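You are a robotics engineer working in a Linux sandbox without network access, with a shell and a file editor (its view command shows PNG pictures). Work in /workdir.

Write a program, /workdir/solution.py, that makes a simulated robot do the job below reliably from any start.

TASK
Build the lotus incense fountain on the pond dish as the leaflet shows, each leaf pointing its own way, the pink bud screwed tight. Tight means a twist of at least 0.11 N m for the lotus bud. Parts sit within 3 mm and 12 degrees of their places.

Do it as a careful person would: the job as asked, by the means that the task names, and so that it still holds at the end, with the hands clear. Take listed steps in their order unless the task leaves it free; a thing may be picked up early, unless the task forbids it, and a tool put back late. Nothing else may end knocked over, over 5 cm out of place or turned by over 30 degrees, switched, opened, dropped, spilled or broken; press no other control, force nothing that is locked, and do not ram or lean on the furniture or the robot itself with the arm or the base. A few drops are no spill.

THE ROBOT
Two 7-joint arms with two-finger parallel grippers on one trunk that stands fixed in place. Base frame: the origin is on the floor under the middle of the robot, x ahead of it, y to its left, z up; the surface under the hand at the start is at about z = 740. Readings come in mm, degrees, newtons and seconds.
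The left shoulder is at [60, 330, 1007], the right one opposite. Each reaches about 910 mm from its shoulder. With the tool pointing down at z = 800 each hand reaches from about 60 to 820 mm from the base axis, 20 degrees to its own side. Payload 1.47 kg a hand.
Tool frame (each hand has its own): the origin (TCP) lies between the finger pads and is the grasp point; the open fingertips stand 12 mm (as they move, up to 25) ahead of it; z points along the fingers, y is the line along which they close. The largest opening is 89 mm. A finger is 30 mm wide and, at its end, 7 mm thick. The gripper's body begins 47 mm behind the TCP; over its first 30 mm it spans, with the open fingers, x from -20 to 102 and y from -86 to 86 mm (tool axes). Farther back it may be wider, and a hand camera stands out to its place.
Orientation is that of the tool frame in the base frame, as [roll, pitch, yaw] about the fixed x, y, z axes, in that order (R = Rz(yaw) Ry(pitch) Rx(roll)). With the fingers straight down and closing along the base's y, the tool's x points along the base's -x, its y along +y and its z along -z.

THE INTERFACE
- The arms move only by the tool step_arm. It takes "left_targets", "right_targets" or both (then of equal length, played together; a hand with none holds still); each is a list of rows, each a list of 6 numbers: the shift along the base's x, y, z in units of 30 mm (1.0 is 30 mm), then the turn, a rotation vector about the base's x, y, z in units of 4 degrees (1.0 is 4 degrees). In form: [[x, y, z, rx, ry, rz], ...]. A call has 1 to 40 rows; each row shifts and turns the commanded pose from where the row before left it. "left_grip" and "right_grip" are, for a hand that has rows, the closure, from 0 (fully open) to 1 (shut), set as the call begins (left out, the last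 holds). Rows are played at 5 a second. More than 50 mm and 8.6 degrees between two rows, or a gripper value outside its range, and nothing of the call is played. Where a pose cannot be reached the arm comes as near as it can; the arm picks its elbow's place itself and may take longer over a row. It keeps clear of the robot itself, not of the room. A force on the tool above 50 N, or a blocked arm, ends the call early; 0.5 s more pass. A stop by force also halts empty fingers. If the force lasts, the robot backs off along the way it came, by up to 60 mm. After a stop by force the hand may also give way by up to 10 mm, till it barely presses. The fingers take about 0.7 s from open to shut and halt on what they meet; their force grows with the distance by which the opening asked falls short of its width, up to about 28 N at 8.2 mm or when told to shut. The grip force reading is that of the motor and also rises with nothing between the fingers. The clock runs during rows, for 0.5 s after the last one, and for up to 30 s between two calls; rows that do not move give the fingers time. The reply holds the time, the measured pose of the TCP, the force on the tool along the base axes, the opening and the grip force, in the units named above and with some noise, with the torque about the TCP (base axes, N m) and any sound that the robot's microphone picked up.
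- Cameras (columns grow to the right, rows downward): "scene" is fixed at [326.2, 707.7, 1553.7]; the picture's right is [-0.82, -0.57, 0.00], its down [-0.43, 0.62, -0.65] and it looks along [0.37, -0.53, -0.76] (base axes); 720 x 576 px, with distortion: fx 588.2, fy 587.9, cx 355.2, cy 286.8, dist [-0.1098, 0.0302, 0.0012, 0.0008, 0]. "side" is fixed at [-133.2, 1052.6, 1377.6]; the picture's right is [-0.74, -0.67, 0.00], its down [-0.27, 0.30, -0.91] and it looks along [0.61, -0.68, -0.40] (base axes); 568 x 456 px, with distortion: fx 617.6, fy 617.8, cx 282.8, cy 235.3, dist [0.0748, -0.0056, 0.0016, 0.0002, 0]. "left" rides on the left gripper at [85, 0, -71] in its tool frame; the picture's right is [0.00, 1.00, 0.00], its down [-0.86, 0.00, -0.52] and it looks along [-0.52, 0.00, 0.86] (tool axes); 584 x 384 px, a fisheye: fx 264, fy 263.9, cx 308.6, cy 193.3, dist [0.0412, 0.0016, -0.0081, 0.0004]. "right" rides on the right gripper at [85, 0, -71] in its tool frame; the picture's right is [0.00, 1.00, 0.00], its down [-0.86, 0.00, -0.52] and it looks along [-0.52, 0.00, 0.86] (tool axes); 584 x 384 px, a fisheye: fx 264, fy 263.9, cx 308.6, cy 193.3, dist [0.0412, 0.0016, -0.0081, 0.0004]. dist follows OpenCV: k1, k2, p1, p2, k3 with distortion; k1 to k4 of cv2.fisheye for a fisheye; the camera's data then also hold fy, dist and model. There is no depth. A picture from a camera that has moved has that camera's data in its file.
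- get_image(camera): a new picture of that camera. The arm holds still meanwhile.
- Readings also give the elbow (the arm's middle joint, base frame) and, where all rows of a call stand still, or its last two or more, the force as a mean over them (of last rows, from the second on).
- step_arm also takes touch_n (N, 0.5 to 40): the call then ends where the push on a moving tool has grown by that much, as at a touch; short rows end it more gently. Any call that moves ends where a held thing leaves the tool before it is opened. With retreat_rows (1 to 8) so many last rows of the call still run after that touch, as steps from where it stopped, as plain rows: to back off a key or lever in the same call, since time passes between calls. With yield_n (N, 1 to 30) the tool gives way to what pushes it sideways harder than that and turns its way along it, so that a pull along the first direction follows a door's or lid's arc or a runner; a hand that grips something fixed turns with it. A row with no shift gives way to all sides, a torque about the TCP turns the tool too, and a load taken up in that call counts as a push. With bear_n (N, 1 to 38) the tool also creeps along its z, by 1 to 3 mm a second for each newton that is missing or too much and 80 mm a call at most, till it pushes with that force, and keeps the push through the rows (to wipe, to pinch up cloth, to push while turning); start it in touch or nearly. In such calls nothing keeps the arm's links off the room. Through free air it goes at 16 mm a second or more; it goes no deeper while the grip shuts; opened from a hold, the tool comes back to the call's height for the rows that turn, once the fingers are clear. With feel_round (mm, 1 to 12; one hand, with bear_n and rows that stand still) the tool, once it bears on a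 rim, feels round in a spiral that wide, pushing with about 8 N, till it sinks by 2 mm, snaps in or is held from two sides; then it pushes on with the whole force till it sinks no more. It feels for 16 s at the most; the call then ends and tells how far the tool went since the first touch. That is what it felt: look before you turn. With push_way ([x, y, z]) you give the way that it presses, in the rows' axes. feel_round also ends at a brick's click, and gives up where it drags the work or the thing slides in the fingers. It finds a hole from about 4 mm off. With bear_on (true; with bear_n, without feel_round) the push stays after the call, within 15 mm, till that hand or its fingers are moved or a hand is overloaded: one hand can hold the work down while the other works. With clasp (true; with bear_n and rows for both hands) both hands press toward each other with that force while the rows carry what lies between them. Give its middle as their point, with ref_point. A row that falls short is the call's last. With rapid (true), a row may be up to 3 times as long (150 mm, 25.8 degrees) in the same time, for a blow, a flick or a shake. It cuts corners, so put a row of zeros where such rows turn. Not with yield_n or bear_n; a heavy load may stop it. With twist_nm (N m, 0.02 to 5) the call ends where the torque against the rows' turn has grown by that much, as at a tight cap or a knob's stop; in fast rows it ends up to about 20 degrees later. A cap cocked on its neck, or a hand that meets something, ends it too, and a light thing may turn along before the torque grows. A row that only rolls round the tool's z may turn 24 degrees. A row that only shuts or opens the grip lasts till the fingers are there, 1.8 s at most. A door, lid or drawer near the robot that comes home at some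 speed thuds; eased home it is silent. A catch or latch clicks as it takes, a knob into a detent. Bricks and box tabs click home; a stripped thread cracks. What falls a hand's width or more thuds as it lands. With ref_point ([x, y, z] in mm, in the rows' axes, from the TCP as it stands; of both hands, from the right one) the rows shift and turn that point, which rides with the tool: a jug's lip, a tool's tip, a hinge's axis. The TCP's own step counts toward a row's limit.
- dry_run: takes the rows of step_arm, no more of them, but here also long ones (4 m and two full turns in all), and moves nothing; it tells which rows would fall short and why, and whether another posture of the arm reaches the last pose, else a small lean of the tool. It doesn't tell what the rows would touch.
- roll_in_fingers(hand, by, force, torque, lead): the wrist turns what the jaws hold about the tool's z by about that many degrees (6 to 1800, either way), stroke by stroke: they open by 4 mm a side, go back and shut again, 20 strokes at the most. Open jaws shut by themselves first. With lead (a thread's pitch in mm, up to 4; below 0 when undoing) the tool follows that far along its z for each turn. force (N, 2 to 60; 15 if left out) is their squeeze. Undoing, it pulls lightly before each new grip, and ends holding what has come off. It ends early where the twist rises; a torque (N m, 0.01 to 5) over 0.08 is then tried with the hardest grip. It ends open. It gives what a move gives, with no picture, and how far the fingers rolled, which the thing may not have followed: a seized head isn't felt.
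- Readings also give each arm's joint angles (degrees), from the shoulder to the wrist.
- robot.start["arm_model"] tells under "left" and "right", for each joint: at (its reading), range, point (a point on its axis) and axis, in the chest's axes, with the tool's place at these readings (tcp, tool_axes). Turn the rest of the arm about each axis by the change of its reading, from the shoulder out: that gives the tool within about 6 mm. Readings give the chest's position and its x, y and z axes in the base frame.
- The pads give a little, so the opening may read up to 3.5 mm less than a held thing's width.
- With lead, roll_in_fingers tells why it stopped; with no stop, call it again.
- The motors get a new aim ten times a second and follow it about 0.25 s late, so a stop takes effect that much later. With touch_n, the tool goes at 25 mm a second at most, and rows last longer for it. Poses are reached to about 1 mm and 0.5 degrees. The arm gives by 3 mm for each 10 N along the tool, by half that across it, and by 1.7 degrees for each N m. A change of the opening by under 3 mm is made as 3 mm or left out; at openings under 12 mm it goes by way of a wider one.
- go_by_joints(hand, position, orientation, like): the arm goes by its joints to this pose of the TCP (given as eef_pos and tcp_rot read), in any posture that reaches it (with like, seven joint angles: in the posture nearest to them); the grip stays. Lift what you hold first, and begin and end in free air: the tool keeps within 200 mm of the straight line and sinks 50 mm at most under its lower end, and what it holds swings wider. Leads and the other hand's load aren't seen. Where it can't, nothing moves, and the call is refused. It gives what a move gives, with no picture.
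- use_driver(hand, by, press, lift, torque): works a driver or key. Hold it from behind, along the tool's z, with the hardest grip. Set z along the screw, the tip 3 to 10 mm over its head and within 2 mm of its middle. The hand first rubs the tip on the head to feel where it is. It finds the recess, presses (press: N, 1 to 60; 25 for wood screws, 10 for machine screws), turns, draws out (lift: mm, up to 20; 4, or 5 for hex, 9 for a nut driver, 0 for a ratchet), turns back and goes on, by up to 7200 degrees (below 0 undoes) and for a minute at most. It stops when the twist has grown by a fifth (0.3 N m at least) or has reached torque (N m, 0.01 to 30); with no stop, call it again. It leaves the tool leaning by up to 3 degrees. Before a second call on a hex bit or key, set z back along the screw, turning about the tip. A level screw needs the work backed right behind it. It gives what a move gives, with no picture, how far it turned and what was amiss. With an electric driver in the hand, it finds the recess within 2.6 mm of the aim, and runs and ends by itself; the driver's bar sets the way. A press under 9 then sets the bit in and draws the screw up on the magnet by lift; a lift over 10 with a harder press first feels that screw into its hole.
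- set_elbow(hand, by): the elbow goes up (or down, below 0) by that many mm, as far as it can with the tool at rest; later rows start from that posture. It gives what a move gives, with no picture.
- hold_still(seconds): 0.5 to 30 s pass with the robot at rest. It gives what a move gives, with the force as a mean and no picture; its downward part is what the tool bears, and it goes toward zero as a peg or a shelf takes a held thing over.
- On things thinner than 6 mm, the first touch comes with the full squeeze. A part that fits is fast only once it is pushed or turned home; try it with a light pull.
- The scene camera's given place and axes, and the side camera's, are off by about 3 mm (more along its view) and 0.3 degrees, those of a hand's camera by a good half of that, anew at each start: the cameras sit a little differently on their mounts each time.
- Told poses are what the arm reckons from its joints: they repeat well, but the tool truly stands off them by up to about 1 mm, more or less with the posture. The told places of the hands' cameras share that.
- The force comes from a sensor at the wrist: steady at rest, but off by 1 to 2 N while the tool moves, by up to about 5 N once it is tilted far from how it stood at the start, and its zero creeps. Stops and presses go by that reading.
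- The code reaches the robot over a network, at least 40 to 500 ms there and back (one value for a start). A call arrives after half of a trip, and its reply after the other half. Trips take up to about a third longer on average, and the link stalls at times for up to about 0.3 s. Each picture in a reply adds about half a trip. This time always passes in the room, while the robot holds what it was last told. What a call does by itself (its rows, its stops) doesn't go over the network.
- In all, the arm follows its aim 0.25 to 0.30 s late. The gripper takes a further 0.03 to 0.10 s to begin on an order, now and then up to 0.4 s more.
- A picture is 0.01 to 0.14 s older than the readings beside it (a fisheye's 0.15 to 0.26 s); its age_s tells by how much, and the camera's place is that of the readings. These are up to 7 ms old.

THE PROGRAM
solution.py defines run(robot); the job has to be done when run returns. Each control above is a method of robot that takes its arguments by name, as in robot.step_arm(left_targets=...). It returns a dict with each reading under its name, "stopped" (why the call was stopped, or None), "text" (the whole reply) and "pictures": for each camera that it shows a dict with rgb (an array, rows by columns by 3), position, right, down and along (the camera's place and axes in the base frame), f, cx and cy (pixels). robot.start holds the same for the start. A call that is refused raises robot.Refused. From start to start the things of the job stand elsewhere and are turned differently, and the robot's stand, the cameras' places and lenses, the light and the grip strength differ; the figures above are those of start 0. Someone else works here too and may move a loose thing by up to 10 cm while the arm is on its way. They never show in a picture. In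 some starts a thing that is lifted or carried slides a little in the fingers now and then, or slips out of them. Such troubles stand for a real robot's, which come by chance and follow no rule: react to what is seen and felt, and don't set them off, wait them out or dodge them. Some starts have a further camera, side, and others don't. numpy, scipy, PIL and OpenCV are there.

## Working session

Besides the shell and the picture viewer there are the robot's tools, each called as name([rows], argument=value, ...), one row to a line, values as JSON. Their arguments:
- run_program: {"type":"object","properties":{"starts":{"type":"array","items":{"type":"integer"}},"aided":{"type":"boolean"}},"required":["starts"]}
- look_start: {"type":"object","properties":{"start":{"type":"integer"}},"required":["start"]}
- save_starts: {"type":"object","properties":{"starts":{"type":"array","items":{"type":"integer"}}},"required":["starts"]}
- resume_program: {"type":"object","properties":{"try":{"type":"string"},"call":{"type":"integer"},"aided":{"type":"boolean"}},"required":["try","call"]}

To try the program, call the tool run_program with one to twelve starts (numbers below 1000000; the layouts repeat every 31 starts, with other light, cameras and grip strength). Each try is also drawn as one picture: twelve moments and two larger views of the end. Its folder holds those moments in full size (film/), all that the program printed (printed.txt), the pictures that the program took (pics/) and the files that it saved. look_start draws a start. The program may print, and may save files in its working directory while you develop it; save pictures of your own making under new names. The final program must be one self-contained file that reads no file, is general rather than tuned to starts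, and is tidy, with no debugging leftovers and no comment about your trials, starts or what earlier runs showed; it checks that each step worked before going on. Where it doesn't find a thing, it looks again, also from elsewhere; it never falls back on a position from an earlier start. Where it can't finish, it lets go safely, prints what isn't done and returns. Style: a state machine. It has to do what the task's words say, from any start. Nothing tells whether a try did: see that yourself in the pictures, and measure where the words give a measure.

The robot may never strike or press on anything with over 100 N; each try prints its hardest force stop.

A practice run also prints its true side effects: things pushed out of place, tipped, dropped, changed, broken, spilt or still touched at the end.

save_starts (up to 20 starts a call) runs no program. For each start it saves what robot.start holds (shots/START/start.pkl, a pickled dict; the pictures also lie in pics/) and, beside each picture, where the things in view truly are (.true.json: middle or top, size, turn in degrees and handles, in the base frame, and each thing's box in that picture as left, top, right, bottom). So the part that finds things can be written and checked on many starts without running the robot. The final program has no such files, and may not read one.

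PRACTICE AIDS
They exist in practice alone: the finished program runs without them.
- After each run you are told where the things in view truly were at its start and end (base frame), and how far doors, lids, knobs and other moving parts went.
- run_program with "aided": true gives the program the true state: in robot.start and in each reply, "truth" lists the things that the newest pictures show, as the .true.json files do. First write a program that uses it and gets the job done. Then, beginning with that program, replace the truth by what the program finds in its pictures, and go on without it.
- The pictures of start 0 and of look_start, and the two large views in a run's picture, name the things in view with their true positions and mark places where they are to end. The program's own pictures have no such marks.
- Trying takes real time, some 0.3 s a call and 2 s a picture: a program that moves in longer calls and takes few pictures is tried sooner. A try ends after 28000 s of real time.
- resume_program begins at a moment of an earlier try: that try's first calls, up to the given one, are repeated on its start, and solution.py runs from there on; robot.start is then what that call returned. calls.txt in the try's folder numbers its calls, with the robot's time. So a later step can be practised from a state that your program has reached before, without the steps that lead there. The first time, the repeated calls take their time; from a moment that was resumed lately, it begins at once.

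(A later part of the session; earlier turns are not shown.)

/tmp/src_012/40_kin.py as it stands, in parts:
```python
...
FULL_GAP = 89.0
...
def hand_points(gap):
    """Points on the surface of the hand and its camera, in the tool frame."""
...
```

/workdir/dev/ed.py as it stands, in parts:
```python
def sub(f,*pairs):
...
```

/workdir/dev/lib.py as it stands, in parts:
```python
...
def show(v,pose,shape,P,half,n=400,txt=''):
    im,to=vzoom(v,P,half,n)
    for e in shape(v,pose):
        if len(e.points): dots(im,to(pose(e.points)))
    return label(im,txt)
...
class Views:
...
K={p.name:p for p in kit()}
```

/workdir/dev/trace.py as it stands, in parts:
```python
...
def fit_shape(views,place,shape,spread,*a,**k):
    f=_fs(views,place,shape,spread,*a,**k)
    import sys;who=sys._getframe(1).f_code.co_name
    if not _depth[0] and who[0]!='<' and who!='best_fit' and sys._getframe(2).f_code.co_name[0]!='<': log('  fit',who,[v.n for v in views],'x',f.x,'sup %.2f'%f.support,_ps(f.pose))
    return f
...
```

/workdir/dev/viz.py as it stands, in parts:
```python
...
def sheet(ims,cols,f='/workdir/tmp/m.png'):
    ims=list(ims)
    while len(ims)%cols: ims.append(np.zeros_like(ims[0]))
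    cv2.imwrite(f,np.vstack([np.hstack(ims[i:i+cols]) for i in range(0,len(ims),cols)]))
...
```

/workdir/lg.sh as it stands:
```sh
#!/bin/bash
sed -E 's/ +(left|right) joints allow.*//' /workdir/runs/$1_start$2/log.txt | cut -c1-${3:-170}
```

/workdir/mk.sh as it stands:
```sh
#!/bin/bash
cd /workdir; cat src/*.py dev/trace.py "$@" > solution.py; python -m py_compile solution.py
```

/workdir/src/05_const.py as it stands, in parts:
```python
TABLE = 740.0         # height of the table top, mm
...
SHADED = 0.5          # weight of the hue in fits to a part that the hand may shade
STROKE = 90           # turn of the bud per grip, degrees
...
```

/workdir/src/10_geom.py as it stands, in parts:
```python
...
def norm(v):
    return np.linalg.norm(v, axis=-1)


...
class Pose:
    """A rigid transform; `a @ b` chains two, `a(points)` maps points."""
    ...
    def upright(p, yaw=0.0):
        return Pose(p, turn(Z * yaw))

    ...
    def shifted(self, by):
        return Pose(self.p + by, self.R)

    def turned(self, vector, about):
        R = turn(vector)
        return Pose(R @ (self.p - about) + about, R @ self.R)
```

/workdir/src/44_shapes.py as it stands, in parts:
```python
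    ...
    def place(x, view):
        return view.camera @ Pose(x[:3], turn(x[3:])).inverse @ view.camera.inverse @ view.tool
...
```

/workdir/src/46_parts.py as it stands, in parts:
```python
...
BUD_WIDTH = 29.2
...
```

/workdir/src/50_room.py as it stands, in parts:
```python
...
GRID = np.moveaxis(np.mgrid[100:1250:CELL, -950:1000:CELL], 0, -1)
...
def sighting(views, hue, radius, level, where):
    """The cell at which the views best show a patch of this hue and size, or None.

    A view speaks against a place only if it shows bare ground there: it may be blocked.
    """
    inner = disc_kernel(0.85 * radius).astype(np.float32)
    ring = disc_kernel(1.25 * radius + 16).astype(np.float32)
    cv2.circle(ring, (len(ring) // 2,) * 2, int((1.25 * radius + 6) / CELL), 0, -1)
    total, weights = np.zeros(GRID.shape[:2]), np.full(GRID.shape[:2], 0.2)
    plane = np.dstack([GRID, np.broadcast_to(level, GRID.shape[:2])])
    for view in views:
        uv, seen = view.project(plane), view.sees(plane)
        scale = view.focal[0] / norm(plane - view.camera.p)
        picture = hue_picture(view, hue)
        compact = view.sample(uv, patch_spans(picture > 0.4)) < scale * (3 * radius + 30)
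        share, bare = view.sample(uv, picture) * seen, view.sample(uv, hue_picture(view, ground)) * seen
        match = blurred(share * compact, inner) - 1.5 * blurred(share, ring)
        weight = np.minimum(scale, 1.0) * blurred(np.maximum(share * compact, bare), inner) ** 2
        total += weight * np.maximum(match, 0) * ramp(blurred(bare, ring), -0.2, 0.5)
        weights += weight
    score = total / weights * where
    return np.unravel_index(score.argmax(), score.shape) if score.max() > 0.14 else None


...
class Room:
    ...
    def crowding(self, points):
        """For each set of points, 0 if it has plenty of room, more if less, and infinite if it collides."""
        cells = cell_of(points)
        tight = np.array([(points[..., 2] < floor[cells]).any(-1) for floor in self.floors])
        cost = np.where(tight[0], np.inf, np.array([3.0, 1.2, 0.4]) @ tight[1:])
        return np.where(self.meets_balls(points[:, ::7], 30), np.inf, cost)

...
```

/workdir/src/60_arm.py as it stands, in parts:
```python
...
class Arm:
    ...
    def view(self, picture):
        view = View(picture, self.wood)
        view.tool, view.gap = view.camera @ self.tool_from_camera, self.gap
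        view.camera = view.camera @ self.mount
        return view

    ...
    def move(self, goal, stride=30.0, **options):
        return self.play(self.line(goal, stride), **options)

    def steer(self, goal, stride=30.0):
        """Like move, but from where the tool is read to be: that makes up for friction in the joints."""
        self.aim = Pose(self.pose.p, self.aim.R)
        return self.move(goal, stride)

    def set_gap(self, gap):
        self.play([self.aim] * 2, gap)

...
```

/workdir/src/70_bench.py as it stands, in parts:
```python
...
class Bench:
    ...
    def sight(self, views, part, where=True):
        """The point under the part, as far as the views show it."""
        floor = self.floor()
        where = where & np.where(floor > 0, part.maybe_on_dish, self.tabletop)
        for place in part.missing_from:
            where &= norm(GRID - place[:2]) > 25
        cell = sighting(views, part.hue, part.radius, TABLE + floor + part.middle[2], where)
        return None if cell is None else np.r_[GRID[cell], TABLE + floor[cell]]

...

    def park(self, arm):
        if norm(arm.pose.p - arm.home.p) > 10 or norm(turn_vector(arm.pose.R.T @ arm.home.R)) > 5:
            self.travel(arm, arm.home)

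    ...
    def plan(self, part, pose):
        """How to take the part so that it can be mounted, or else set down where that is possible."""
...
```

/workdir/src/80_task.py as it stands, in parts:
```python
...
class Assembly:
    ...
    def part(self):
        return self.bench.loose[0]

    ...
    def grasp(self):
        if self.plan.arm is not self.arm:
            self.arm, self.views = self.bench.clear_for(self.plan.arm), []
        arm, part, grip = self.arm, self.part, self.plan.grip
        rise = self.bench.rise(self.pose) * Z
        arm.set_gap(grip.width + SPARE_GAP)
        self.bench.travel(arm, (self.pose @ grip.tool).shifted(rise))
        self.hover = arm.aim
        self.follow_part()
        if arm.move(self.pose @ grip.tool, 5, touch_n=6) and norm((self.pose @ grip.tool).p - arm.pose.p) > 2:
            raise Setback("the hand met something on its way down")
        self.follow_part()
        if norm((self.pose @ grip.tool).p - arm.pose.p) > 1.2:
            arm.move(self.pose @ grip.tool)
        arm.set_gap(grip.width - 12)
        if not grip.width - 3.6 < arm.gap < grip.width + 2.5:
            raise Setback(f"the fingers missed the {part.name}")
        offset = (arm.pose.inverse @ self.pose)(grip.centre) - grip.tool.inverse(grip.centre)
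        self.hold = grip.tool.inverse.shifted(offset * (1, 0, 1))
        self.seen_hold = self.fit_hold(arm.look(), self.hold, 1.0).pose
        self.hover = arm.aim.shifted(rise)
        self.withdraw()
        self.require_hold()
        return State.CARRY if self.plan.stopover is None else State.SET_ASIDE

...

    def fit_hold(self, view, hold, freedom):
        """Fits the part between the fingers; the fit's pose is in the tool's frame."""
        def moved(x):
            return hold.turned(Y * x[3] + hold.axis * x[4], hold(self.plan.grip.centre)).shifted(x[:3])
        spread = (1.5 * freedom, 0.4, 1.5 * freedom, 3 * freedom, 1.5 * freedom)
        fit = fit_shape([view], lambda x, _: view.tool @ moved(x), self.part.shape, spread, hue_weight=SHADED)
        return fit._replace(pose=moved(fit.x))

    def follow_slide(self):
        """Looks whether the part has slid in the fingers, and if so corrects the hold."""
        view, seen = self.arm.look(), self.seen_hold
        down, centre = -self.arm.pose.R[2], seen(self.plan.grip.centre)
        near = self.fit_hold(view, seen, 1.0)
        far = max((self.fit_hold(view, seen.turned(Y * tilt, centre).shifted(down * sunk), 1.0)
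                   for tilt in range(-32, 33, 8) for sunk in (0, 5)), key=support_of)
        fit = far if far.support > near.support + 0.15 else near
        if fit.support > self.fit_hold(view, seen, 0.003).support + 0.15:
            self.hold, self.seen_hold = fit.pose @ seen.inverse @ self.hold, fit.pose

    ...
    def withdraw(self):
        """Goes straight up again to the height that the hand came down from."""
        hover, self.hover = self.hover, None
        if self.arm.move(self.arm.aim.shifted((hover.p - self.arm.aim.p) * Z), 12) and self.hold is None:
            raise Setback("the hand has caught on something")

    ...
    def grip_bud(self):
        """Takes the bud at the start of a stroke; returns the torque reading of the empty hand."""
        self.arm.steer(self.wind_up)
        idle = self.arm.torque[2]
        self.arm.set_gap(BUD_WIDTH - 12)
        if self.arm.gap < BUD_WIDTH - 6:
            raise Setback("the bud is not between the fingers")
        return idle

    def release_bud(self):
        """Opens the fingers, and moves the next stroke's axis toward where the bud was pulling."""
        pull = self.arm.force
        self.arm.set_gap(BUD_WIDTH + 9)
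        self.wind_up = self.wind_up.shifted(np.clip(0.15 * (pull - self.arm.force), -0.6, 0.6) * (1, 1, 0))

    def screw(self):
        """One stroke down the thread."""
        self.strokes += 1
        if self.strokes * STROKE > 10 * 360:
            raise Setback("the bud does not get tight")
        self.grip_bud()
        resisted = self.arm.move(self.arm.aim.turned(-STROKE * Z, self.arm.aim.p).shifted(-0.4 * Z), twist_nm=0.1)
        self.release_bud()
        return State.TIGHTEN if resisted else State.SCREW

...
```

```bash
cd /workdir && ./lg.sh 017 5 200 | grep -n -B14 -A22 "SETBACK" | head -70
```

```text
45-== INSPECT frog (after call 40, cpu 20)
46-   #41 t112 go_b r p [726.1, -45.0, 860.6] F [0.1, -0.2, 0.6] T [0.03, 0.04, 0.0] gap 88.7 q [ 20  46   0  72  17  47 130] 
47-   #42 truth right [715.0, -62.0, 762.0] -30.0 0 [740.0, 784.0]
48-  recognise [24] frog sup 0.64 [715.47 -60.66 739.73] yaw -120.9 tilt 0.0
49-  plan 3.80 right lean -38 32.8 None
50-== GRASP frog (after call 42, cpu 22)
51-   #43 t115 step r targets=2 grip=0.43 p [725.6, -44.9, 860.1] F [0.09, -0.4, 0.34] T [0.1, 0.03, 0.01] gap 50.8 
52-   #44 t121 go_b r p [716.0, -65.5, 851.2] F [0.7, -0.5, -0.3] T [0.12, 0.1, 0.05] gap 50.8 q [  10   55    1   58   39   69 -103] 
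53-   #45 truth right [715.0, -62.0, 762.0] -30.0 0 [740.0, 784.0]
54-  fit follow_part [25] x [-0.1  -1.62 -0.32  0.52] sup 0.70 [715.37 -62.28 739.41] yaw -120.4 tilt 0.0
55-  fit follow_part [24, 25] x [-0.35 -1.21  1.57  1.02] sup 0.69 [715.12 -61.87 741.3 ] yaw -119.9 tilt 0.0
56-   #46 t125 step r targets=14 touch_n=6 p [716.2, -65.8, 781.8] F [0.3, -0.5, -0.4] T [0.14, 0.04, 0.02] gap 50.8 
57-   #47 truth right [807.0, -27.0, 762.0] -32.0 0 [740.0, 784.0]
58-  fit follow_part [26] x [ 0.87 -0.4   0.03 -0.09] sup 0.06 [715.99 -62.27 741.32] yaw -120.0 tilt 0.0
59:  SETBACK the frog has moved
60-== RECOVER frog (after call 47, cpu 22)
61-   #48 t127 step r targets=2 grip=0.43 p [716.2, -65.9, 782.1] F [0.49, -0.48, -0.23] T [0.11, 0.07, 0.04] gap 50.8 
62-   #49 t129 step r targets=6 p [716.1, -66.8, 850.7] F [0.7, -0.8, -0.6] T [0.18, 0.09, 0.05] gap 50.8 
63-   #50 t131 step r targets=2 grip=0.0 p [716.1, -66.7, 850.7] F [0.69, -0.48, -0.25] T [0.12, 0.1, 0.06] gap 88.7 
64-== SEARCH frog (after call 50, cpu 22)
65-   #51 t136 go_b r p [389.8, -319.8, 1050.1] F [0.2, 0.2, -0.3] T [-0.03, 0.04, 0.0] gap 88.7 q [  0 -29   1 130   1  78 135] 
66-   #53 truth right [807.0, -27.0, 762.0] -32.0 0 [740.0, 784.0]
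67-== INSPECT frog (after call 55, cpu 28)
68-   #56 t147 go_b r p [806.0, -13.4, 861.9] F [-0.5, -1.1, 1.1] T [0.12, 0.01, 0.04] gap 88.7 q [ 20  58   0  58  25  33 138] 
69-   #57 truth right [807.0, -27.0, 762.0] -32.0 0 [740.0, 784.0]
70-  recognise [31] frog sup 0.65 [807.22 -26.54 740.44] yaw -121.4 tilt 0.0
71-  plan 7.95 right lean 38 32.8 None
72-== GRASP frog (after call 57, cpu 30)
73-   #58 t150 step r targets=2 grip=0.43 p [805.8, -13.7, 861.6] F [-0.15, -0.92, 0.91] T [0.11, 0.03, 0.05] gap 50.8 
74-   #59 t152 go_b r p [804.6, -30.2, 851.3] F [-0.2, -0.4, 1.1] T [0.0, 0.04, 0.03] gap 50.8 q [ 17  60   0  55  38  40 113] 
75-   #60 truth right [807.0, -27.0, 762.0] -32.0 0 [740.0, 784.0]
76-  fit follow_part [32] x [-0.04  0.7   0.06 -1.21] sup 0.63 [807.18 -25.85 740.5 ] yaw -122.6 tilt 0.0
77-  fit follow_part [31, 32] x [-0.28 -0.16  0.35 -0.08] sup 0.64 [806.93 -26.7  740.79] yaw -121.5 tilt 0.0
78-   #61 t156 step r targets=14 touch_n=6 p [805.4, -30.4, 781.5] F [0.0, -0.9, 1.2] T [0.08, 0.05, 0.05] gap 50.8 
79-   #62 truth right [807.0, -27.0, 762.0] -32.0 0 [740.0, 784.0]
80-  fit follow_part [33] x [-1.51 -2.33  0.01 -0.03] sup 0.43 [805.43 -29.03 740.8 ] yaw -121.5 tilt 0.0
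81-  fit follow_part [31, 32, 33] x [ 0.01 -0.05  0.02 -0.32] sup 0.53 [806.94 -26.75 740.81] yaw -121.8 tilt 0.0
--
322-   #228 t487 go_b r p [674.8, 61.0, 1059.4] F [-0.3, -1.0, 1.7] T [0.12, 0.17, 0.11] gap 88.7 q [  35   23    0   89  -29   27 -139] 
323-   #229 t492 go_b r p [709.5, 34.8, 940.8] F [0.7, -0.5, 0.6] T [0.06, 0.09, 0.08] gap 88.7 q [18 49  0 60 48 63 88] 
324-   #230 truth right [737.0, 71.0, 844.0] 0.0 2 [829.0, 859.0]
325-  fit verify [80, 81] x [ 0.8   0.44 -0.23  0.59] sup 0.67 [710.55  71.08 831.27] yaw -0.2 tilt 0.0
326-  fit verify [80, 81] x [ 0.37 -0.21 -0.25 -0.49] sup 0.95 [710.13  70.43 740.25] yaw -1.3 tilt 0.0
327-== SEARCH blue bead (after call 230, cpu 54)
328-   #231 t495 go_b r p [389.7, -320.4, 1050.0] F [0.0, 0.4, -0.2] T [-0.06, 0.02, 0.0] gap 88.7 q [ -1 -29   2 130   1  78 135] 
329-   #233 truth right [810.0, -302.0, 748.0] 91.0 0 [740.0, 757.0]
330-== INSPECT blue bead (after call 235, cpu 56)
331-   #236 t505 go_b l p [649.1, 653.8, 836.4] F [-0.3, -0.8, 0.1] T [0.1, -0.02, 0.0] gap 88.7 q [ -26   38    1   88  -24   42 -113] 
332-   #237 truth left [810.0, -302.0, 748.0] 91.0 0 [740.0, 757.0]
333-   #238 t512 go_b l p [660.0, 629.1, 870.4] F [-0.1, -0.3, 0.1] T [0.04, 0.0, 0.01] gap 88.7 q [-30  37  -1  83  23  51 104] 
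334-   #239 t513 go_b l p [660.2, 629.8, 836.6] F [0.1, -0.5, 0.4] T [0.09, 0.03, 0.0] gap 88.7 q [-30  40  -1  84  25  47 103] 
335-   #240 truth left [810.0, -302.0, 748.0] 91.0 0 [740.0, 757.0]
336:  SETBACK the blue bead is not where it was sighted
337-== RECOVER blue bead (after call 240, cpu 57)
338-   #241 t515 step l targets=2 grip=0.0 p [659.8, 629.6, 836.0] F [0.19, -0.53, 0.15] T [0.09, 0.04, 0.02] gap 88.7 
339-   #242 t516 step l targets=4 p [659.9, 628.9, 876.0] F [-0.2, -0.6, -0.2] T [0.06, -0.03, 0.02] gap 88.7 
340-   #243 t517 step l targets=2 grip=0.0 p [659.9, 629.0, 876.4] F [0.09, -0.56, 0.0] T [0.07, 0.04, 0.01] gap 88.7 
341-== SEARCH blue bead (after call 243, cpu 57)
342-   #244 t520 go_b l p [390.0, 319.7, 1050.6] F [-0.1, -0.6, 0.4] T [0.09, 0.0, -0.01] gap 88.7 q [  0 -29   1 130   0  78 136] 
343-   #245 truth left [810.0, -302.0, 748.0] 91.0 0 [740.0, 757.0]
344-== INSPECT blue bead (after call 248, cpu 59)
345-   #249 t526 go_b r p [807.2, -287.5, 838.1] F [-0.3, -0.9, 1.0] T [0.12, 0.04, 0.06] gap 88.7 q [  1  46   0  81  40  26 118] 
346-   #250 truth right [810.0, -302.0, 748.0] 91.0 0 [740.0, 757.0]
347-  recognise [92] blue bead sup 0.78 [ 811.35 -301.33  739.16] yaw 0.0 tilt 0.0
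348-  plan 0.00 right lean 38 24.5 None
349-== GRASP blue bead (after call 250, cpu 60)
350-   #251 t529 step r targets=2 grip=0.52 p [807.0, -287.6, 837.7] F [-0.29, -0.7, 1.08] T [0.07, 0.05, 0.03] gap 42.5 
351-   #252 t530 go_b r p [808.1, -305.7, 840.4] F [-0.3, -0.4, 0.7] T [0.05, 0.02, 0.01] gap 42.5 q [-4 51  0 71 46 43 94] 
352-   #253 truth right [810.0, -302.0, 748.0] 91.0 0 [740.0, 757.0]
353-  fit follow_part [93] x [-0.43  1.08  0.22  0.02] sup 0.96 [ 810.92 -300.25  739.38] yaw 0.0 tilt 0.0
```

```bash
cd /workdir && ./lg.sh 017 8 200 | awk '/== INSPECT white leaf/{c++} c==1' | head -48; grep -h SLIDE runs/01[0-7]*/log.txt
```

```text
== INSPECT white leaf (after call 302, cpu 67)
   #303 t609 go_b l p [437.1, 217.5, 852.4] F [-1.1, 0.2, 0.7] T [-0.06, -0.14, -0.06] gap 88.9 q [ 22   1   2 135 -22  54 -49] 
   #304 truth left [443.0, 217.0, 753.0] 82.0 0 [740.0, 767.0]
  recognise [111] white leaf sup 0.95 [439.71 194.84 739.71] yaw 82.3 tilt 0.0
  plan 0.00 left lean 38 20.8 None
== GRASP white leaf (after call 304, cpu 68)
   #305 t613 step l targets=2 grip=0.56 p [437.2, 217.4, 852.5] F [-1.15, 0.14, 0.8] T [-0.05, -0.18, -0.06] gap 38.8 
   #306 t614 go_b l p [439.6, 190.7, 849.2] F [-1.7, 0.7, 1.4] T [-0.2, -0.16, -0.16] gap 38.8 q [ 35  11   1 126 -36  67 -38] 
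   #307 truth left [443.0, 217.0, 753.0] 82.0 0 [740.0, 767.0]
  fit follow_part [112] x [ 0.04  0.82 -0.19 -0.32] sup 0.94 [439.65 195.67 739.51] yaw 82.0 tilt 0.0
  fit follow_part [111, 112] x [-0.03 -0.11  0.3  -0.21] sup 0.95 [439.62 194.74 740.  ] yaw 82.1 tilt 0.0
   #308 t618 step l targets=14 touch_n=6 p [439.4, 190.3, 778.9] F [-1.2, -0.2, 1.4] T [-0.11, -0.12, -0.12] gap 38.8 
   #309 truth left [443.0, 217.0, 753.0] 82.0 0 [740.0, 767.0]
  fit follow_part [113] x [-0.01  3.83 -0.24  0.28] sup 0.70 [439.7  198.56 739.77] yaw 82.4 tilt 0.0
  fit follow_part [111, 112, 113] x [-0.02 -0.15  0.19 -0.24] sup 0.89 [439.53 194.59 740.2 ] yaw 81.9 tilt 0.0
   #310 t621 step l targets=2 grip=0.9 p [439.1, 190.3, 778.9] F [-1.31, 0.24, 1.52] T [-0.2, -0.11, -0.12] gap 20.6 
   #311 truth left [443.0, 217.0, 754.0] 81.0 0 [740.0, 767.0]
  fit fit_hold [114] x [-3.08 -0.06  1.56  0.07 -0.18] sup 0.75 [439.85 197.49 740.2 ] yaw 81.7 tilt 0.1
   #312 t624 step l targets=6 p [438.7, 189.9, 849.0] F [-0.9, 0.5, 0.7] T [-0.17, -0.08, -0.1] gap 20.6 
== CARRY white leaf (after call 312, cpu 69)
   #313 t625 go_b l p [439.0, 190.3, 1060.8] F [-1.2, 0.6, 0.9] T [-0.21, -0.12, -0.12] gap 20.6 q [ 35  -2   4 108 -31  95 -55] 
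   #314 t629 go_b l p [610.5, 75.6, 980.6] F [-0.1, 0.5, -1.0] T [-0.08, 0.01, 0.01] gap 20.6 q [14 19 -1 96 43 62 81] 
   #315 truth left [609.0, 49.0, 954.0] -94.0 3 [939.0, 970.0]
  fit fit_hold [115] x [ 4.61 -0.02 -4.36  4.23 -0.65] sup 0.68 [610.73  75.97 942.78] yaw -91.8 tilt 4.5
  fit fit_hold [115] x [-0.    0.62 -0.    0.    0.  ] sup 0.35 [611.23  68.18 942.1 ] yaw -91.1 tilt 0.3
  SLIDE [0.12 6.35 0.87] [0.4  4.23 0.51]
== MOUNT white leaf (after call 315, cpu 69)
   #316 t631 step l targets=3 touch_n=6 p [609.5, 70.0, 968.5] F [-0.2, 0.6, -0.9] T [-0.1, -0.02, 0.01] gap 20.6 
   #317 t633 step l targets=4 p [610.4, 69.8, 958.8] F [0.2, 0.6, -1.0] T [-0.1, 0.03, -0.02] gap 20.6 
   #318 t635 step l targets=10 touch_n=2.5 p [610.8, 69.7, 955.5] F [-0.2, 0.5, -0.1] T [-0.11, -0.03, 0.03] gap 20.6 q [12 21  0 99 49 59 76] STOP in row 7 (left hand): touch
  lower to 37.0 stopped at 42.9
   #319 t636 step l targets=1 p [610.7, 69.8, 960.5] F [-0.1, 0.7, -1.1] T [-0.13, -0.01, 0.01] gap 20.6 
   #320 t637 step l targets=1 p [610.4, 68.1, 958.0] F [-0.8, 0.6, -1.1] T [-0.13, -0.09, 0.08] gap 20.6 
   #321 t639 step l targets=9 touch_n=2.5 p [610.2, 68.5, 955.6] F [-0.5, 0.6, -0.4] T [-0.11, 0.0, 0.04] gap 20.6 q [12 21  0 99 49 59 76] STOP in row 7 (left hand): touch
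  lower to 37.0 stopped at 43.0
   #322 t640 step l targets=1 p [610.0, 68.8, 960.7] F [-0.2, 0.4, -1.1] T [-0.1, -0.01, 0.01] gap 20.6 
   #323 t641 step l targets=1 p [611.0, 70.9, 958.2] F [-0.3, 0.9, -1.2] T [-0.15, -0.03, 0.03] gap 20.6 
   #324 t643 step l targets=9 touch_n=2.5 p [610.9, 71.5, 955.4] F [-0.1, 0.5, -0.1] T [-0.1, -0.01, 0.0] gap 20.6 q [12 21  0 99 49 59 76] STOP in row 6 (left hand): touch
  lower to 37.0 stopped at 42.8
   #325 t644 step l targets=1 p [610.6, 71.6, 960.6] F [-0.1, 0.5, -0.9] T [-0.08, -0.01, 0.0] gap 20.6 
   #326 t644 step l targets=1 p [611.3, 69.1, 958.3] F [-0.4, 0.8, -1.0] T [-0.14, -0.04, 0.04] gap 20.6 
   #327 t646 step l targets=9 touch_n=2.5 p [612.1, 69.2, 955.5] F [-0.2, 0.7, -0.1] T [-0.13, -0.04, 0.03] gap 20.6 q [12 21  0 99 49 59 76] STOP in row 6 (left hand): touch
  lower to 37.0 stopped at 42.9
   #328 t647 step l targets=1 p [612.0, 69.4, 960.4] F [-0.4, 0.6, -1.2] T [-0.12, -0.04, 0.04] gap 20.6 
   #329 t648 step l targets=1 p [608.5, 69.8, 958.8] F [0.0, 0.7, -1.3] T [-0.14, 0.0, 0.0] gap 20.6 
   #330 t650 step l targets=10 touch_n=2.5 p [609.0, 69.7, 955.4] F [0.0, 0.7, -0.4] T [-0.13, 0.0, 0.0] gap 20.6 q [ 12  21   0 100  49  59  76] STOP in row 7 (left hand): touch
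  lower to 37.0 stopped at 42.8
   #331 t651 step l targets=1 p [608.5, 69.8, 960.5] F [-0.3, 0.8, -1.5] T [-0.18, -0.03, 0.03] gap 20.6 
  SLIDE [-0.76 -0.85  0.11] [1.9  2.13 2.46]
  SLIDE [ 0.47  0.63 -0.94] [ 0.06  2.99 -0.03]
  SLIDE [-0.62  0.26 -0.47] [-0.4  -1.05 -0.58]
  SLIDE [0.1  2.43 0.93] [0.63 2.82 1.93]
  SLIDE [0.19 1.55 0.04] [ 0.06  0.66 -0.05]
  SLIDE [-0.62 -0.35 -0.48] [-0.02 -1.46 -0.06]
  SLIDE [ 0.87  1.82 -4.54] [-0.04  2.64 -0.05]
  SLIDE [0.12 6.35 0.87] [0.4  4.23 0.51]
  SLIDE [-0.52  3.69  0.01] [0.06 0.64 0.08]
```

```bash
cd /workdir && cat dev/lib.py dev/ed.py dev/tw.py
```

```text
import sys,glob;sys.path.insert(0,'/workdir/dev')
from viz import zoom,label,sheet,poly,dots,ld,truth,json,os,pickle
for f in sorted(glob.glob('/workdir/src/*.py')): exec(compile(open(f).read(),f,'exec'))
def vzoom(v,P,half,n=400,gain=170):
    c=dict(position=v.camera.p,right=v.camera.R[:,0],down=v.camera.R[:,1],along=v.camera.R[:,2],f=v.focal[0],fy=v.focal[1],cx=v.centre[0],cy=v.centre[1],dist=v.dist,model='fisheye' if v.fisheye else 'radial',rgb=v.rgb)
    return zoom(c,P,half,n,gain=gain)
def show(v,pose,shape,P,half,n=400,txt=''):
    im,to=vzoom(v,P,half,n)
    for e in shape(v,pose):
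        if len(e.points): dots(im,to(pose(e.points)))
    return label(im,txt)
def resid(v,pose,e,reach=3):
    off=np.arange(-reach-2,reach+2.1,.5);uv=v.project(pose(e.points))
    s,l=edge_strength(v,uv,e,off);pk,pl=edge_peaks(s,off)
    vt=pk*l*s**2/(s**2+25)*np.exp(-.5*(pl/(reach*.6))**2);b=vt.argmax(1);r=np.arange(len(b))
    return pl[r,b],vt[r,b]*v.shows(uv),uv+e.normals*pl[r,b][:,None]
def start_views(s):
    st=ld(f'/workdir/shots/{s}/start.pkl');out=[]
    for h,p in st['pictures'].items():
        if h in('left','right'):
            v=View(p);v.tool=Pose(st[h+'_eef_pos'],Rotation.from_euler('xyz',st[h+'_tcp_rot'],degrees=True).as_matrix());v.gap=st[h+'_finger_gap'];out.append(v)
        else: out.append(View(p))
    return st,out
def dataset(run,s):
    D=ld(f'/workdir/runs/{run}_start{s}/data.pkl');st,SV=start_views(s);out=[];mounts={}
    for side in('left','right'):
        sv=SV[list(st['pictures']).index(side)];off=sv.camera.inverse@sv.tool
        def mk(d,m=Pose()):
            v=View(d['pic'],wood=sv.wood);v.tool=v.camera@off;v.gap=d['gap'];v.told=v.camera;v.camera=v.camera@m;v.tag=d['tag'];v.side=side;v.s=s;return v
        ds=[d for d in D if d['side']==side]
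        m=camera_mount([sv,mk(ds[0])]);mounts[side]=m
        out+=[mk(d,m) for d in ds]
    return out,mounts
def _fancy(t):
    k=t[0]
    if k=='P':return Pose(t[1],t[2])
    if k=='W':
        v=View.__new__(View);v.__dict__={a:_fancy(b) for a,b in t[1].items()};v.rgb=np.float32(v.rgb);return v
    if k=='l':return[_fancy(x) for x in t[1]]
    return t[1]
class Views:
    def __init__(s,run,st): s.d=ld(f'/workdir/runs/{run}_start{st}/views.pkl')
    def __getitem__(s,i): return _fancy(s.d[i])
    def __len__(s): return len(s.d)
K={p.name:p for p in kit()}
def sub(f,*pairs):
    import glob
    f=glob.glob(f'/workdir/src/{f}*')[0] if isinstance(f,int) else f
    s=open(f).read()
    for a,b in zip(pairs[::2],pairs[1::2]):
        if isinstance(a,tuple):
            i=s.index(a[0]);j=s.index(a[1],i) if a[1] else len(s);s=s[:i]+b+s[j:]
        else:
            assert a in s,a;s=s.replace(a,b)
    open(f,'w').write(s)
import sys,re
run=sys.argv[1]
for s in sys.argv[2:]:
    out=[];st=None
    for l in open(f'/workdir/runs/{run}_start{s}/log.txt'):
        m=re.match(r'== (\w+) .*call (\d+)',l)
        if m:
            st=m[1];n=0
            if st in('TIGHTEN','REGRIP'): out.append(f'\n  {st}@{m[2]}')
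        m=re.search(r'F \[(.*?)\] T \[(.*?)\]',l)
        if m and st in('SCREW','TIGHTEN'):
            n+=1;F=eval(m[1]);T=eval(m[2]);f=(F[0]**2+F[1]**2)**.5
            if st=='SCREW' and 'twist_nm' in l: out.append('%d/%.0f%s'%(round(100*T[2]),f,'!'+re.search(r'row (\d+)',l)[1] if 'STOP' in l else ''))
            if st=='TIGHTEN': out.append('%d'%round(100*T[2])+("'" if f>2 else ''))
    print(s,' '.join(out)[:2200])
```

```bash
cd /workdir && cat > tmp/a.py <<'E'
import sys;sys.path.insert(0,'dev')
from lib import *
V=Views('017',8);p=K['white leaf']
ims=[]
for i,pose in ((114,Pose.upright((439.53,194.59,740.2),81.9)),(114,Pose.upright((439.85,197.49,740.2),81.7)),(115,Pose.upright((611.2,71,942.1),-91.1))):
    v=V[i];ims.append(show(v,pose,p.shape,pose((15,0,10)),55,600,str(i)))
sheet(ims,3)
E
python tmp/a.py
```

```text
(no output)
```

View /workdir/tmp/m.png

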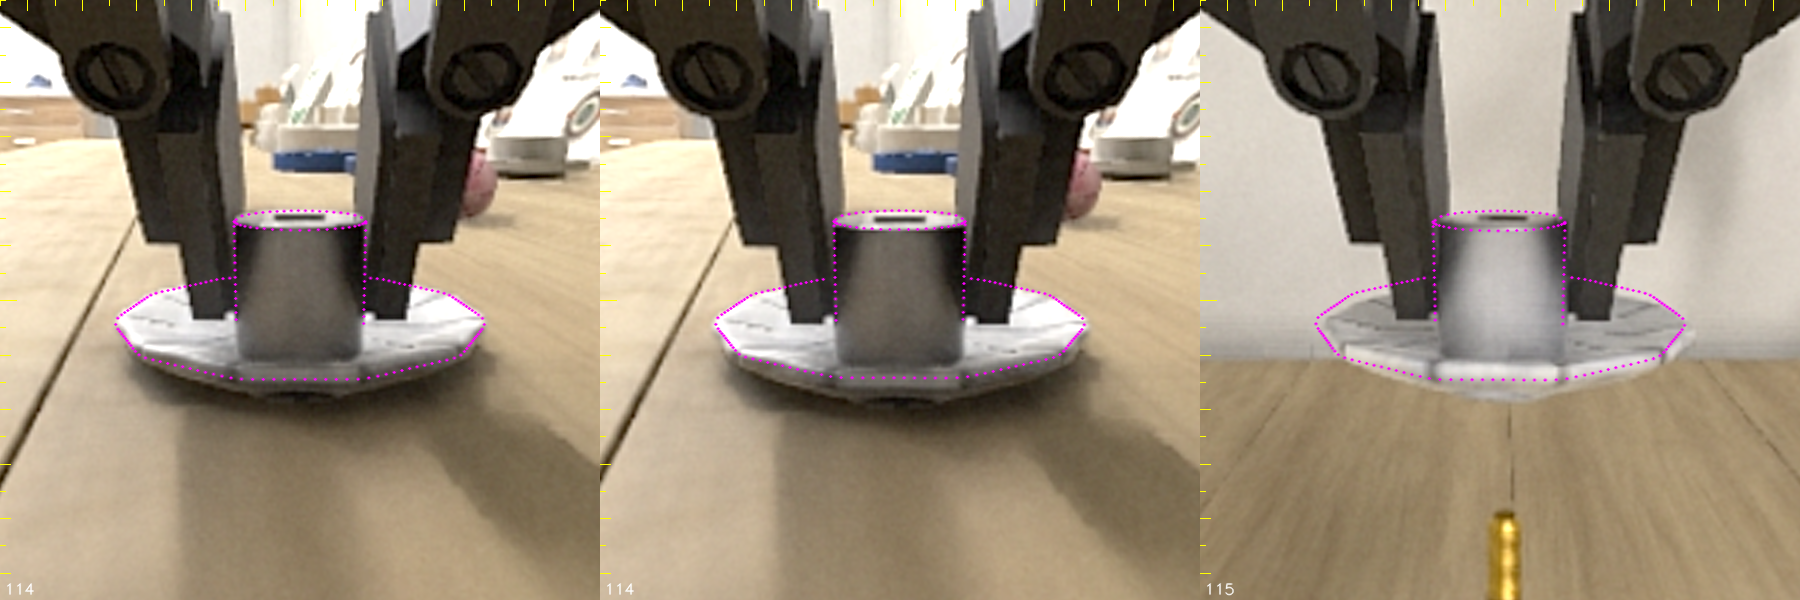

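```bash
cd /workdir && cp -r src /tmp/src_018 && cat > tmp/e.py <<'E'
import sys;sys.path.insert(0,'dev')
from ed import sub
sub(80,('    def fit_hold(','    def follow_slide'),'''    def fit_hold(self, view, hold, freedom):
        """Fits how the part has sunk, tipped and spun between the fingers; the fit's pose is in the tool's frame."""
        def moved(x):
            tipped = hold.turned(Y * x[2] + hold.axis * x[3], hold(self.plan.grip.centre))
            return tipped.shifted(Y * x[0] - view.tool.R[2] * x[1])
        spread = (0.4, 1.5 * freedom, 3 * freedom, 1.5 * freedom)
        fit = fit_shape([view], lambda x, _: view.tool @ moved(x), self.part.shape, spread, hue_weight=SHADED)
        return fit._replace(pose=moved(fit.x))

''',
'''        self.withdraw()
        self.arm.set_gap(FULL_GAP)
''','''        self.withdraw()
        self.bench.open_wide(self.arm)
''',
'self.arm.steer(self.wind_up)','self.arm.move(self.wind_up)',
('    def release_bud','    def screw'),'',
'''self.arm.aim.turned(-STROKE * Z, self.arm.aim.p).shifted(-0.4 * Z)''','self.wind_up.turned(-STROKE * Z, self.wind_up.p)',
'''twist_nm=0.1)
        self.release_bud()''','''twist_nm=0.1)
        self.arm.set_gap(BUD_WIDTH + 9)''',
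'self.release_bud()','arm.set_gap(BUD_WIDTH + 9)')
sub(70,'''    def park(self, arm):''','''    def open_wide(self, arm):
        """Opens the hand fully, after rising as far as it needs room for that."""
        room = self.room(arm)
        poses = [arm.aim.shifted(rise * Z) for rise in range(0, 141, 20)]
        roomy = np.isfinite(room.crowding(np.array([pose(hand_points(FULL_GAP)) for pose in poses])))
        if not roomy[0]:
            arm.move(poses[roomy.argmax()], 12)
        arm.set_gap(FULL_GAP)

    def park(self, arm):''',
'''        cell = sighting(views, part.hue, part.radius, TABLE + floor + part.middle[2], where)''',
'''        if part.place is not None:
            where = where * np.where(norm(GRID - part.place[:2]) < 110, 1.0, 0.6)
        cell = sighting(views, part.hue, part.radius, TABLE + floor + part.middle[2], where)''')
sub(50,'''    A view speaks against a place only if it shows bare ground there: it may be blocked.''','''    `where` weighs the cells. A view speaks against a place only if it shows bare ground there: it may be blocked.''')
E
python tmp/e.py && ./mk.sh && grep -n "release_bud\|steer" src/*.py
```

```text
src/60_arm.py:72:    def steer(self, goal, stride=30.0):
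src/80_task.py:245:        self.arm.steer(seated.shifted((entry + 4) * Z), 3)
src/80_task.py:278:                arm.steer(Pose((*first.p[:2], height), arm.aim.R).shifted(pitch * (u * np.cross(across, Z) + v * across)))
```

run_program(starts=[2,6,9,10,12,13], aided=true)

```text
start 2: the program ran to its end; ended at 1183 s after 506 calls; force stops 0; side effects: none; picture: runs/019_start2/film.png
truly, at the start (base frame, mm): pond frog middle [485.0, -148.0, 762.0], turned -102.0 degrees; red bead middle [541.0, -334.0, 748.0], turned 47.0 degrees; green lotus leaf middle [619.0, 195.0, 753.0], turned -171.0 degrees; black bead middle [749.0, 184.0, 748.0], turned 149.0 degrees; yellow lotus leaf middle [699.0, -202.0, 753.0], turned 150.0 degrees; blue bead middle [736.0, -109.0, 748.0], turned -126.0 degrees; white lotus leaf middle [509.0, -46.0, 753.0], turned -6.0 degrees; lotus bud middle [627.0, 394.0, 754.0], turned 32.0 degrees; pond dish middle [660.0, 20.0, 828.0], turned -90.0 degrees
truly, at the end (base frame, mm): pond frog middle [614.0, -9.0, 778.0], turned -90.0 degrees; red bead middle [661.0, 20.0, 778.0], turned 15.0 degrees; green lotus leaf middle [661.0, 53.0, 800.0], turned 89.0 degrees; black bead middle [660.0, 21.0, 822.0], turned 126.0 degrees; yellow lotus leaf middle [687.0, 19.0, 844.0], turned -2.0 degrees; blue bead middle [659.0, 21.0, 866.0], turned -116.0 degrees; white lotus leaf middle [659.0, -2.0, 888.0], turned -91.0 degrees; lotus bud middle [660.0, 20.0, 921.0], turned 25.0 degrees
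The frog is in its place.
The red bead is in its place.
The green leaf is in its place.
The black bead is in its place.
The yellow leaf is in its place.
The blue bead is in its place.
The white leaf is in its place.
The bud bears a twist of 0.17 N m.
The bud is in its place.

start 6: the program ran to its end; ended at 978 s after 501 calls; force stops 0; side effects: none; picture: runs/019_start6/film.png
truly, at the start (base frame, mm): pond frog middle [664.0, -195.0, 762.0], turned 82.0 degrees; red bead middle [394.0, -224.0, 748.0], turned 76.0 degrees; green lotus leaf middle [401.0, 25.0, 753.0], turned -93.0 degrees; black bead middle [687.0, 363.0, 748.0], turned 20.0 degrees; yellow lotus leaf middle [564.0, -330.0, 753.0], turned -166.0 degrees; blue bead middle [469.0, -156.0, 748.0], turned 1.0 degrees; white lotus leaf middle [561.0, 323.0, 753.0], turned 54.0 degrees; lotus bud middle [547.0, 221.0, 754.0], turned 167.0 degrees; pond dish middle [610.0, 20.0, 828.0], turned -90.0 degrees
truly, at the end (base frame, mm): pond frog middle [563.0, -10.0, 778.0], turned -96.0 degrees; red bead middle [610.0, 20.0, 778.0], turned 0.0 degrees; green lotus leaf middle [611.0, 53.0, 800.0], turned 89.0 degrees; black bead middle [610.0, 20.0, 822.0], turned -33.0 degrees; yellow lotus leaf middle [637.0, 20.0, 844.0], turned -1.0 degrees; blue bead middle [610.0, 20.0, 866.0], turned -10.0 degrees; white lotus leaf middle [609.0, -2.0, 888.0], turned -92.0 degrees; lotus bud middle [610.0, 20.0, 921.0], turned 41.0 degrees
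The frog is in its place.
GRASP: the red bead has moved
The red bead is in its place.
GRASP: the green leaf has slipped out of the fingers
The green leaf is in its place.
The black bead is in its place.
The yellow leaf is in its place.
The blue bead is in its place.
The white leaf is in its place.
The bud bears a twist of 0.16 N m.
The bud is in its place.

start 9: the program ran to its end; ended at 887 s after 457 calls; force stops 0; side effects: none; picture: runs/019_start9/film.png
truly, at the start (base frame, mm): pond frog middle [469.0, -39.0, 762.0], turned -110.0 degrees; red bead middle [743.0, -39.0, 748.0], turned -108.0 degrees; green lotus leaf middle [363.0, 193.0, 753.0], turned -70.0 degrees; black bead middle [742.0, 114.0, 748.0], turned -151.0 degrees; yellow lotus leaf middle [468.0, -141.0, 753.0], turned 123.0 degrees; blue bead middle [635.0, -104.0, 748.0], turned -15.0 degrees; white lotus leaf middle [701.0, 255.0, 753.0], turned 76.0 degrees; lotus bud middle [510.0, 239.0, 754.0], turned -43.0 degrees; pond dish middle [610.0, 70.0, 828.0], turned -90.0 degrees
truly, at the end (base frame, mm): pond frog middle [563.0, 39.0, 778.0], turned -92.0 degrees; red bead middle [611.0, 70.0, 778.0], turned -81.0 degrees; green lotus leaf middle [611.0, 102.0, 800.0], turned 89.0 degrees; black bead middle [610.0, 70.0, 822.0], turned -120.0 degrees; yellow lotus leaf middle [637.0, 69.0, 844.0], turned -2.0 degrees; blue bead middle [610.0, 69.0, 866.0], turned -6.0 degrees; white lotus leaf middle [613.0, 48.0, 888.0], turned -82.0 degrees; lotus bud middle [610.0, 70.0, 921.0], turned 27.0 degrees; pond dish middle [610.0, 70.0, 828.0], turned -91.0 degrees
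The frog is in its place.
The red bead is in its place.
The green leaf is in its place.
The black bead is in its place.
The yellow leaf is in its place.
The blue bead is in its place.
GRASP: the white leaf has moved
The white leaf is in its place.
The bud bears a twist of 0.17 N m.
The bud is in its place.

start 10: the program ran to its end; ended at 49 s after 33 calls; force stops 0; side effects: none; picture: runs/019_start10/film.png
truly, at the start (base frame, mm): pond frog middle [763.0, -64.0, 762.0], turned -25.0 degrees; red bead middle [556.0, 76.0, 748.0], turned 124.0 degrees; green lotus leaf middle [527.0, 188.0, 753.0], turned 158.0 degrees; black bead middle [746.0, 323.0, 748.0], turned 64.0 degrees; yellow lotus leaf middle [705.0, -192.0, 753.0], turned -144.0 degrees; blue bead middle [645.0, -96.0, 748.0], turned -161.0 degrees; white lotus leaf middle [552.0, 337.0, 753.0], turned -40.0 degrees; lotus bud middle [651.0, 260.0, 754.0], turned 50.0 degrees
truly, at the end (base frame, mm): pond frog middle [763.0, -64.0, 762.0], turned -25.0 degrees; red bead middle [556.0, 76.0, 748.0], turned 124.0 degrees; green lotus leaf middle [527.0, 188.0, 753.0], turned 158.0 degrees; black bead middle [746.0, 323.0, 748.0], turned 64.0 degrees; yellow lotus leaf middle [705.0, -192.0, 753.0], turned -144.0 degrees; blue bead middle [645.0, -96.0, 748.0], turned -161.0 degrees; white lotus leaf middle [552.0, 337.0, 753.0], turned -40.0 degrees; lotus bud middle [651.0, 260.0, 754.0], turned 50.0 degrees
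SURVEY: the arm finds no clear way
MEASURE_DISH: the arm finds no clear way
MEASURE_DISH: the arm finds no clear way
MEASURE_DISH: the arm finds no clear way
MEASURE_DISH: the arm finds no clear way
MEASURE_DISH: the arm finds no clear way
MEASURE_DISH: the arm finds no clear way
MEASURE_DISH: the arm finds no clear way
MEASURE_DISH: the arm finds no clear way
MEASURE_DISH: the arm finds no clear way
Not done: the frog is not in its place.
Not done: the red bead is not in its place.
Not done: the green leaf is not in its place.
Not done: the black bead is not in its place.
Not done: the yellow leaf is not in its place.
Not done: the blue bead is not in its place.
Not done: the white leaf is not in its place.
Not done: the bud is not screwed tight.

start 12: the program ran to its end; ended at 428 s after 209 calls; force stops 0; side effects: lotus frog broken; picture: runs/019_start12/film.png
truly, at the start (base frame, mm): pond frog middle [415.0, -149.0, 762.0], turned 9.0 degrees; red bead middle [676.0, -166.0, 748.0], turned -85.0 degrees; green lotus leaf middle [434.0, 243.0, 753.0], turned -173.0 degrees; black bead middle [514.0, 79.0, 748.0], turned -124.0 degrees; yellow lotus leaf middle [424.0, -322.0, 753.0], turned 53.0 degrees; blue bead middle [500.0, -114.0, 748.0], turned 5.0 degrees; white lotus leaf middle [703.0, 278.0, 753.0], turned -31.0 degrees; lotus bud middle [583.0, 222.0, 754.0], turned -60.0 degrees; pond dish middle [660.0, -30.0, 828.0], turned -90.0 degrees
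truly, at the end (base frame, mm): pond frog middle [-7905.0, 2447.0, -59978.0], turned 65.0 degrees; red bead middle [676.0, -166.0, 748.0], turned -85.0 degrees; green lotus leaf middle [434.0, 243.0, 753.0], turned -173.0 degrees; black bead middle [514.0, 79.0, 748.0], turned -124.0 degrees; yellow lotus leaf middle [424.0, -322.0, 753.0], turned 53.0 degrees; blue bead middle [500.0, -114.0, 748.0], turned 5.0 degrees; white lotus leaf middle [703.0, 278.0, 753.0], turned -31.0 degrees; lotus bud middle [583.0, 222.0, 754.0], turned -60.0 degrees
MOUNT: the frog does not go down
INSPECT: the frog is not where it was sighted
INSPECT: no camera gets near enough
INSPECT: no camera gets near enough
INSPECT: no camera gets near enough
INSPECT: no camera gets near enough
INSPECT: no camera gets near enough
INSPECT: no camera gets near enough
INSPECT: no camera gets near enough
INSPECT: no camera gets near enough
Not done: the frog is not in its place.
Not done: the red bead is not in its place.
Not done: the green leaf is not in its place.
Not done: the black bead is not in its place.
Not done: the yellow leaf is not in its place.
Not done: the blue bead is not in its place.
Not done: the white leaf is not in its place.
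Not done: the bud is not screwed tight.

start 13: the program ran to its end; ended at 1041 s after 489 calls; force stops 0; side effects: none; picture: runs/019_start13/film.png
truly, at the start (base frame, mm): pond frog middle [446.0, 68.0, 762.0], turned 10.0 degrees; red bead middle [724.0, -113.0, 748.0], turned -102.0 degrees; green lotus leaf middle [641.0, 338.0, 753.0], turned 93.0 degrees; black bead middle [578.0, 425.0, 748.0], turned 160.0 degrees; yellow lotus leaf middle [693.0, -231.0, 753.0], turned 122.0 degrees; blue bead middle [502.0, 101.0, 748.0], turned -163.0 degrees; white lotus leaf middle [771.0, 400.0, 753.0], turned 16.0 degrees; lotus bud middle [895.0, 417.0, 754.0], turned 111.0 degrees
truly, at the end (base frame, mm): pond frog middle [663.0, 90.0, 778.0], turned -90.0 degrees; red bead middle [710.0, 120.0, 778.0], turned -105.0 degrees; green lotus leaf middle [711.0, 152.0, 800.0], turned 88.0 degrees; black bead middle [710.0, 119.0, 822.0], turned 132.0 degrees; yellow lotus leaf middle [737.0, 118.0, 844.0], turned -3.0 degrees; blue bead middle [710.0, 119.0, 866.0], turned 155.0 degrees; white lotus leaf middle [709.0, 98.0, 888.0], turned -92.0 degrees; lotus bud middle [710.0, 120.0, 921.0], turned 104.0 degrees
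The frog is in its place.
The red bead is in its place.
The green leaf is in its place.
GRASP: the black bead has moved
The black bead is in its place.
The yellow leaf is in its place.
The blue bead is in its place.
The white leaf is in its place.
The bud bears a twist of 0.20 N m.
The bud is in its place.
```

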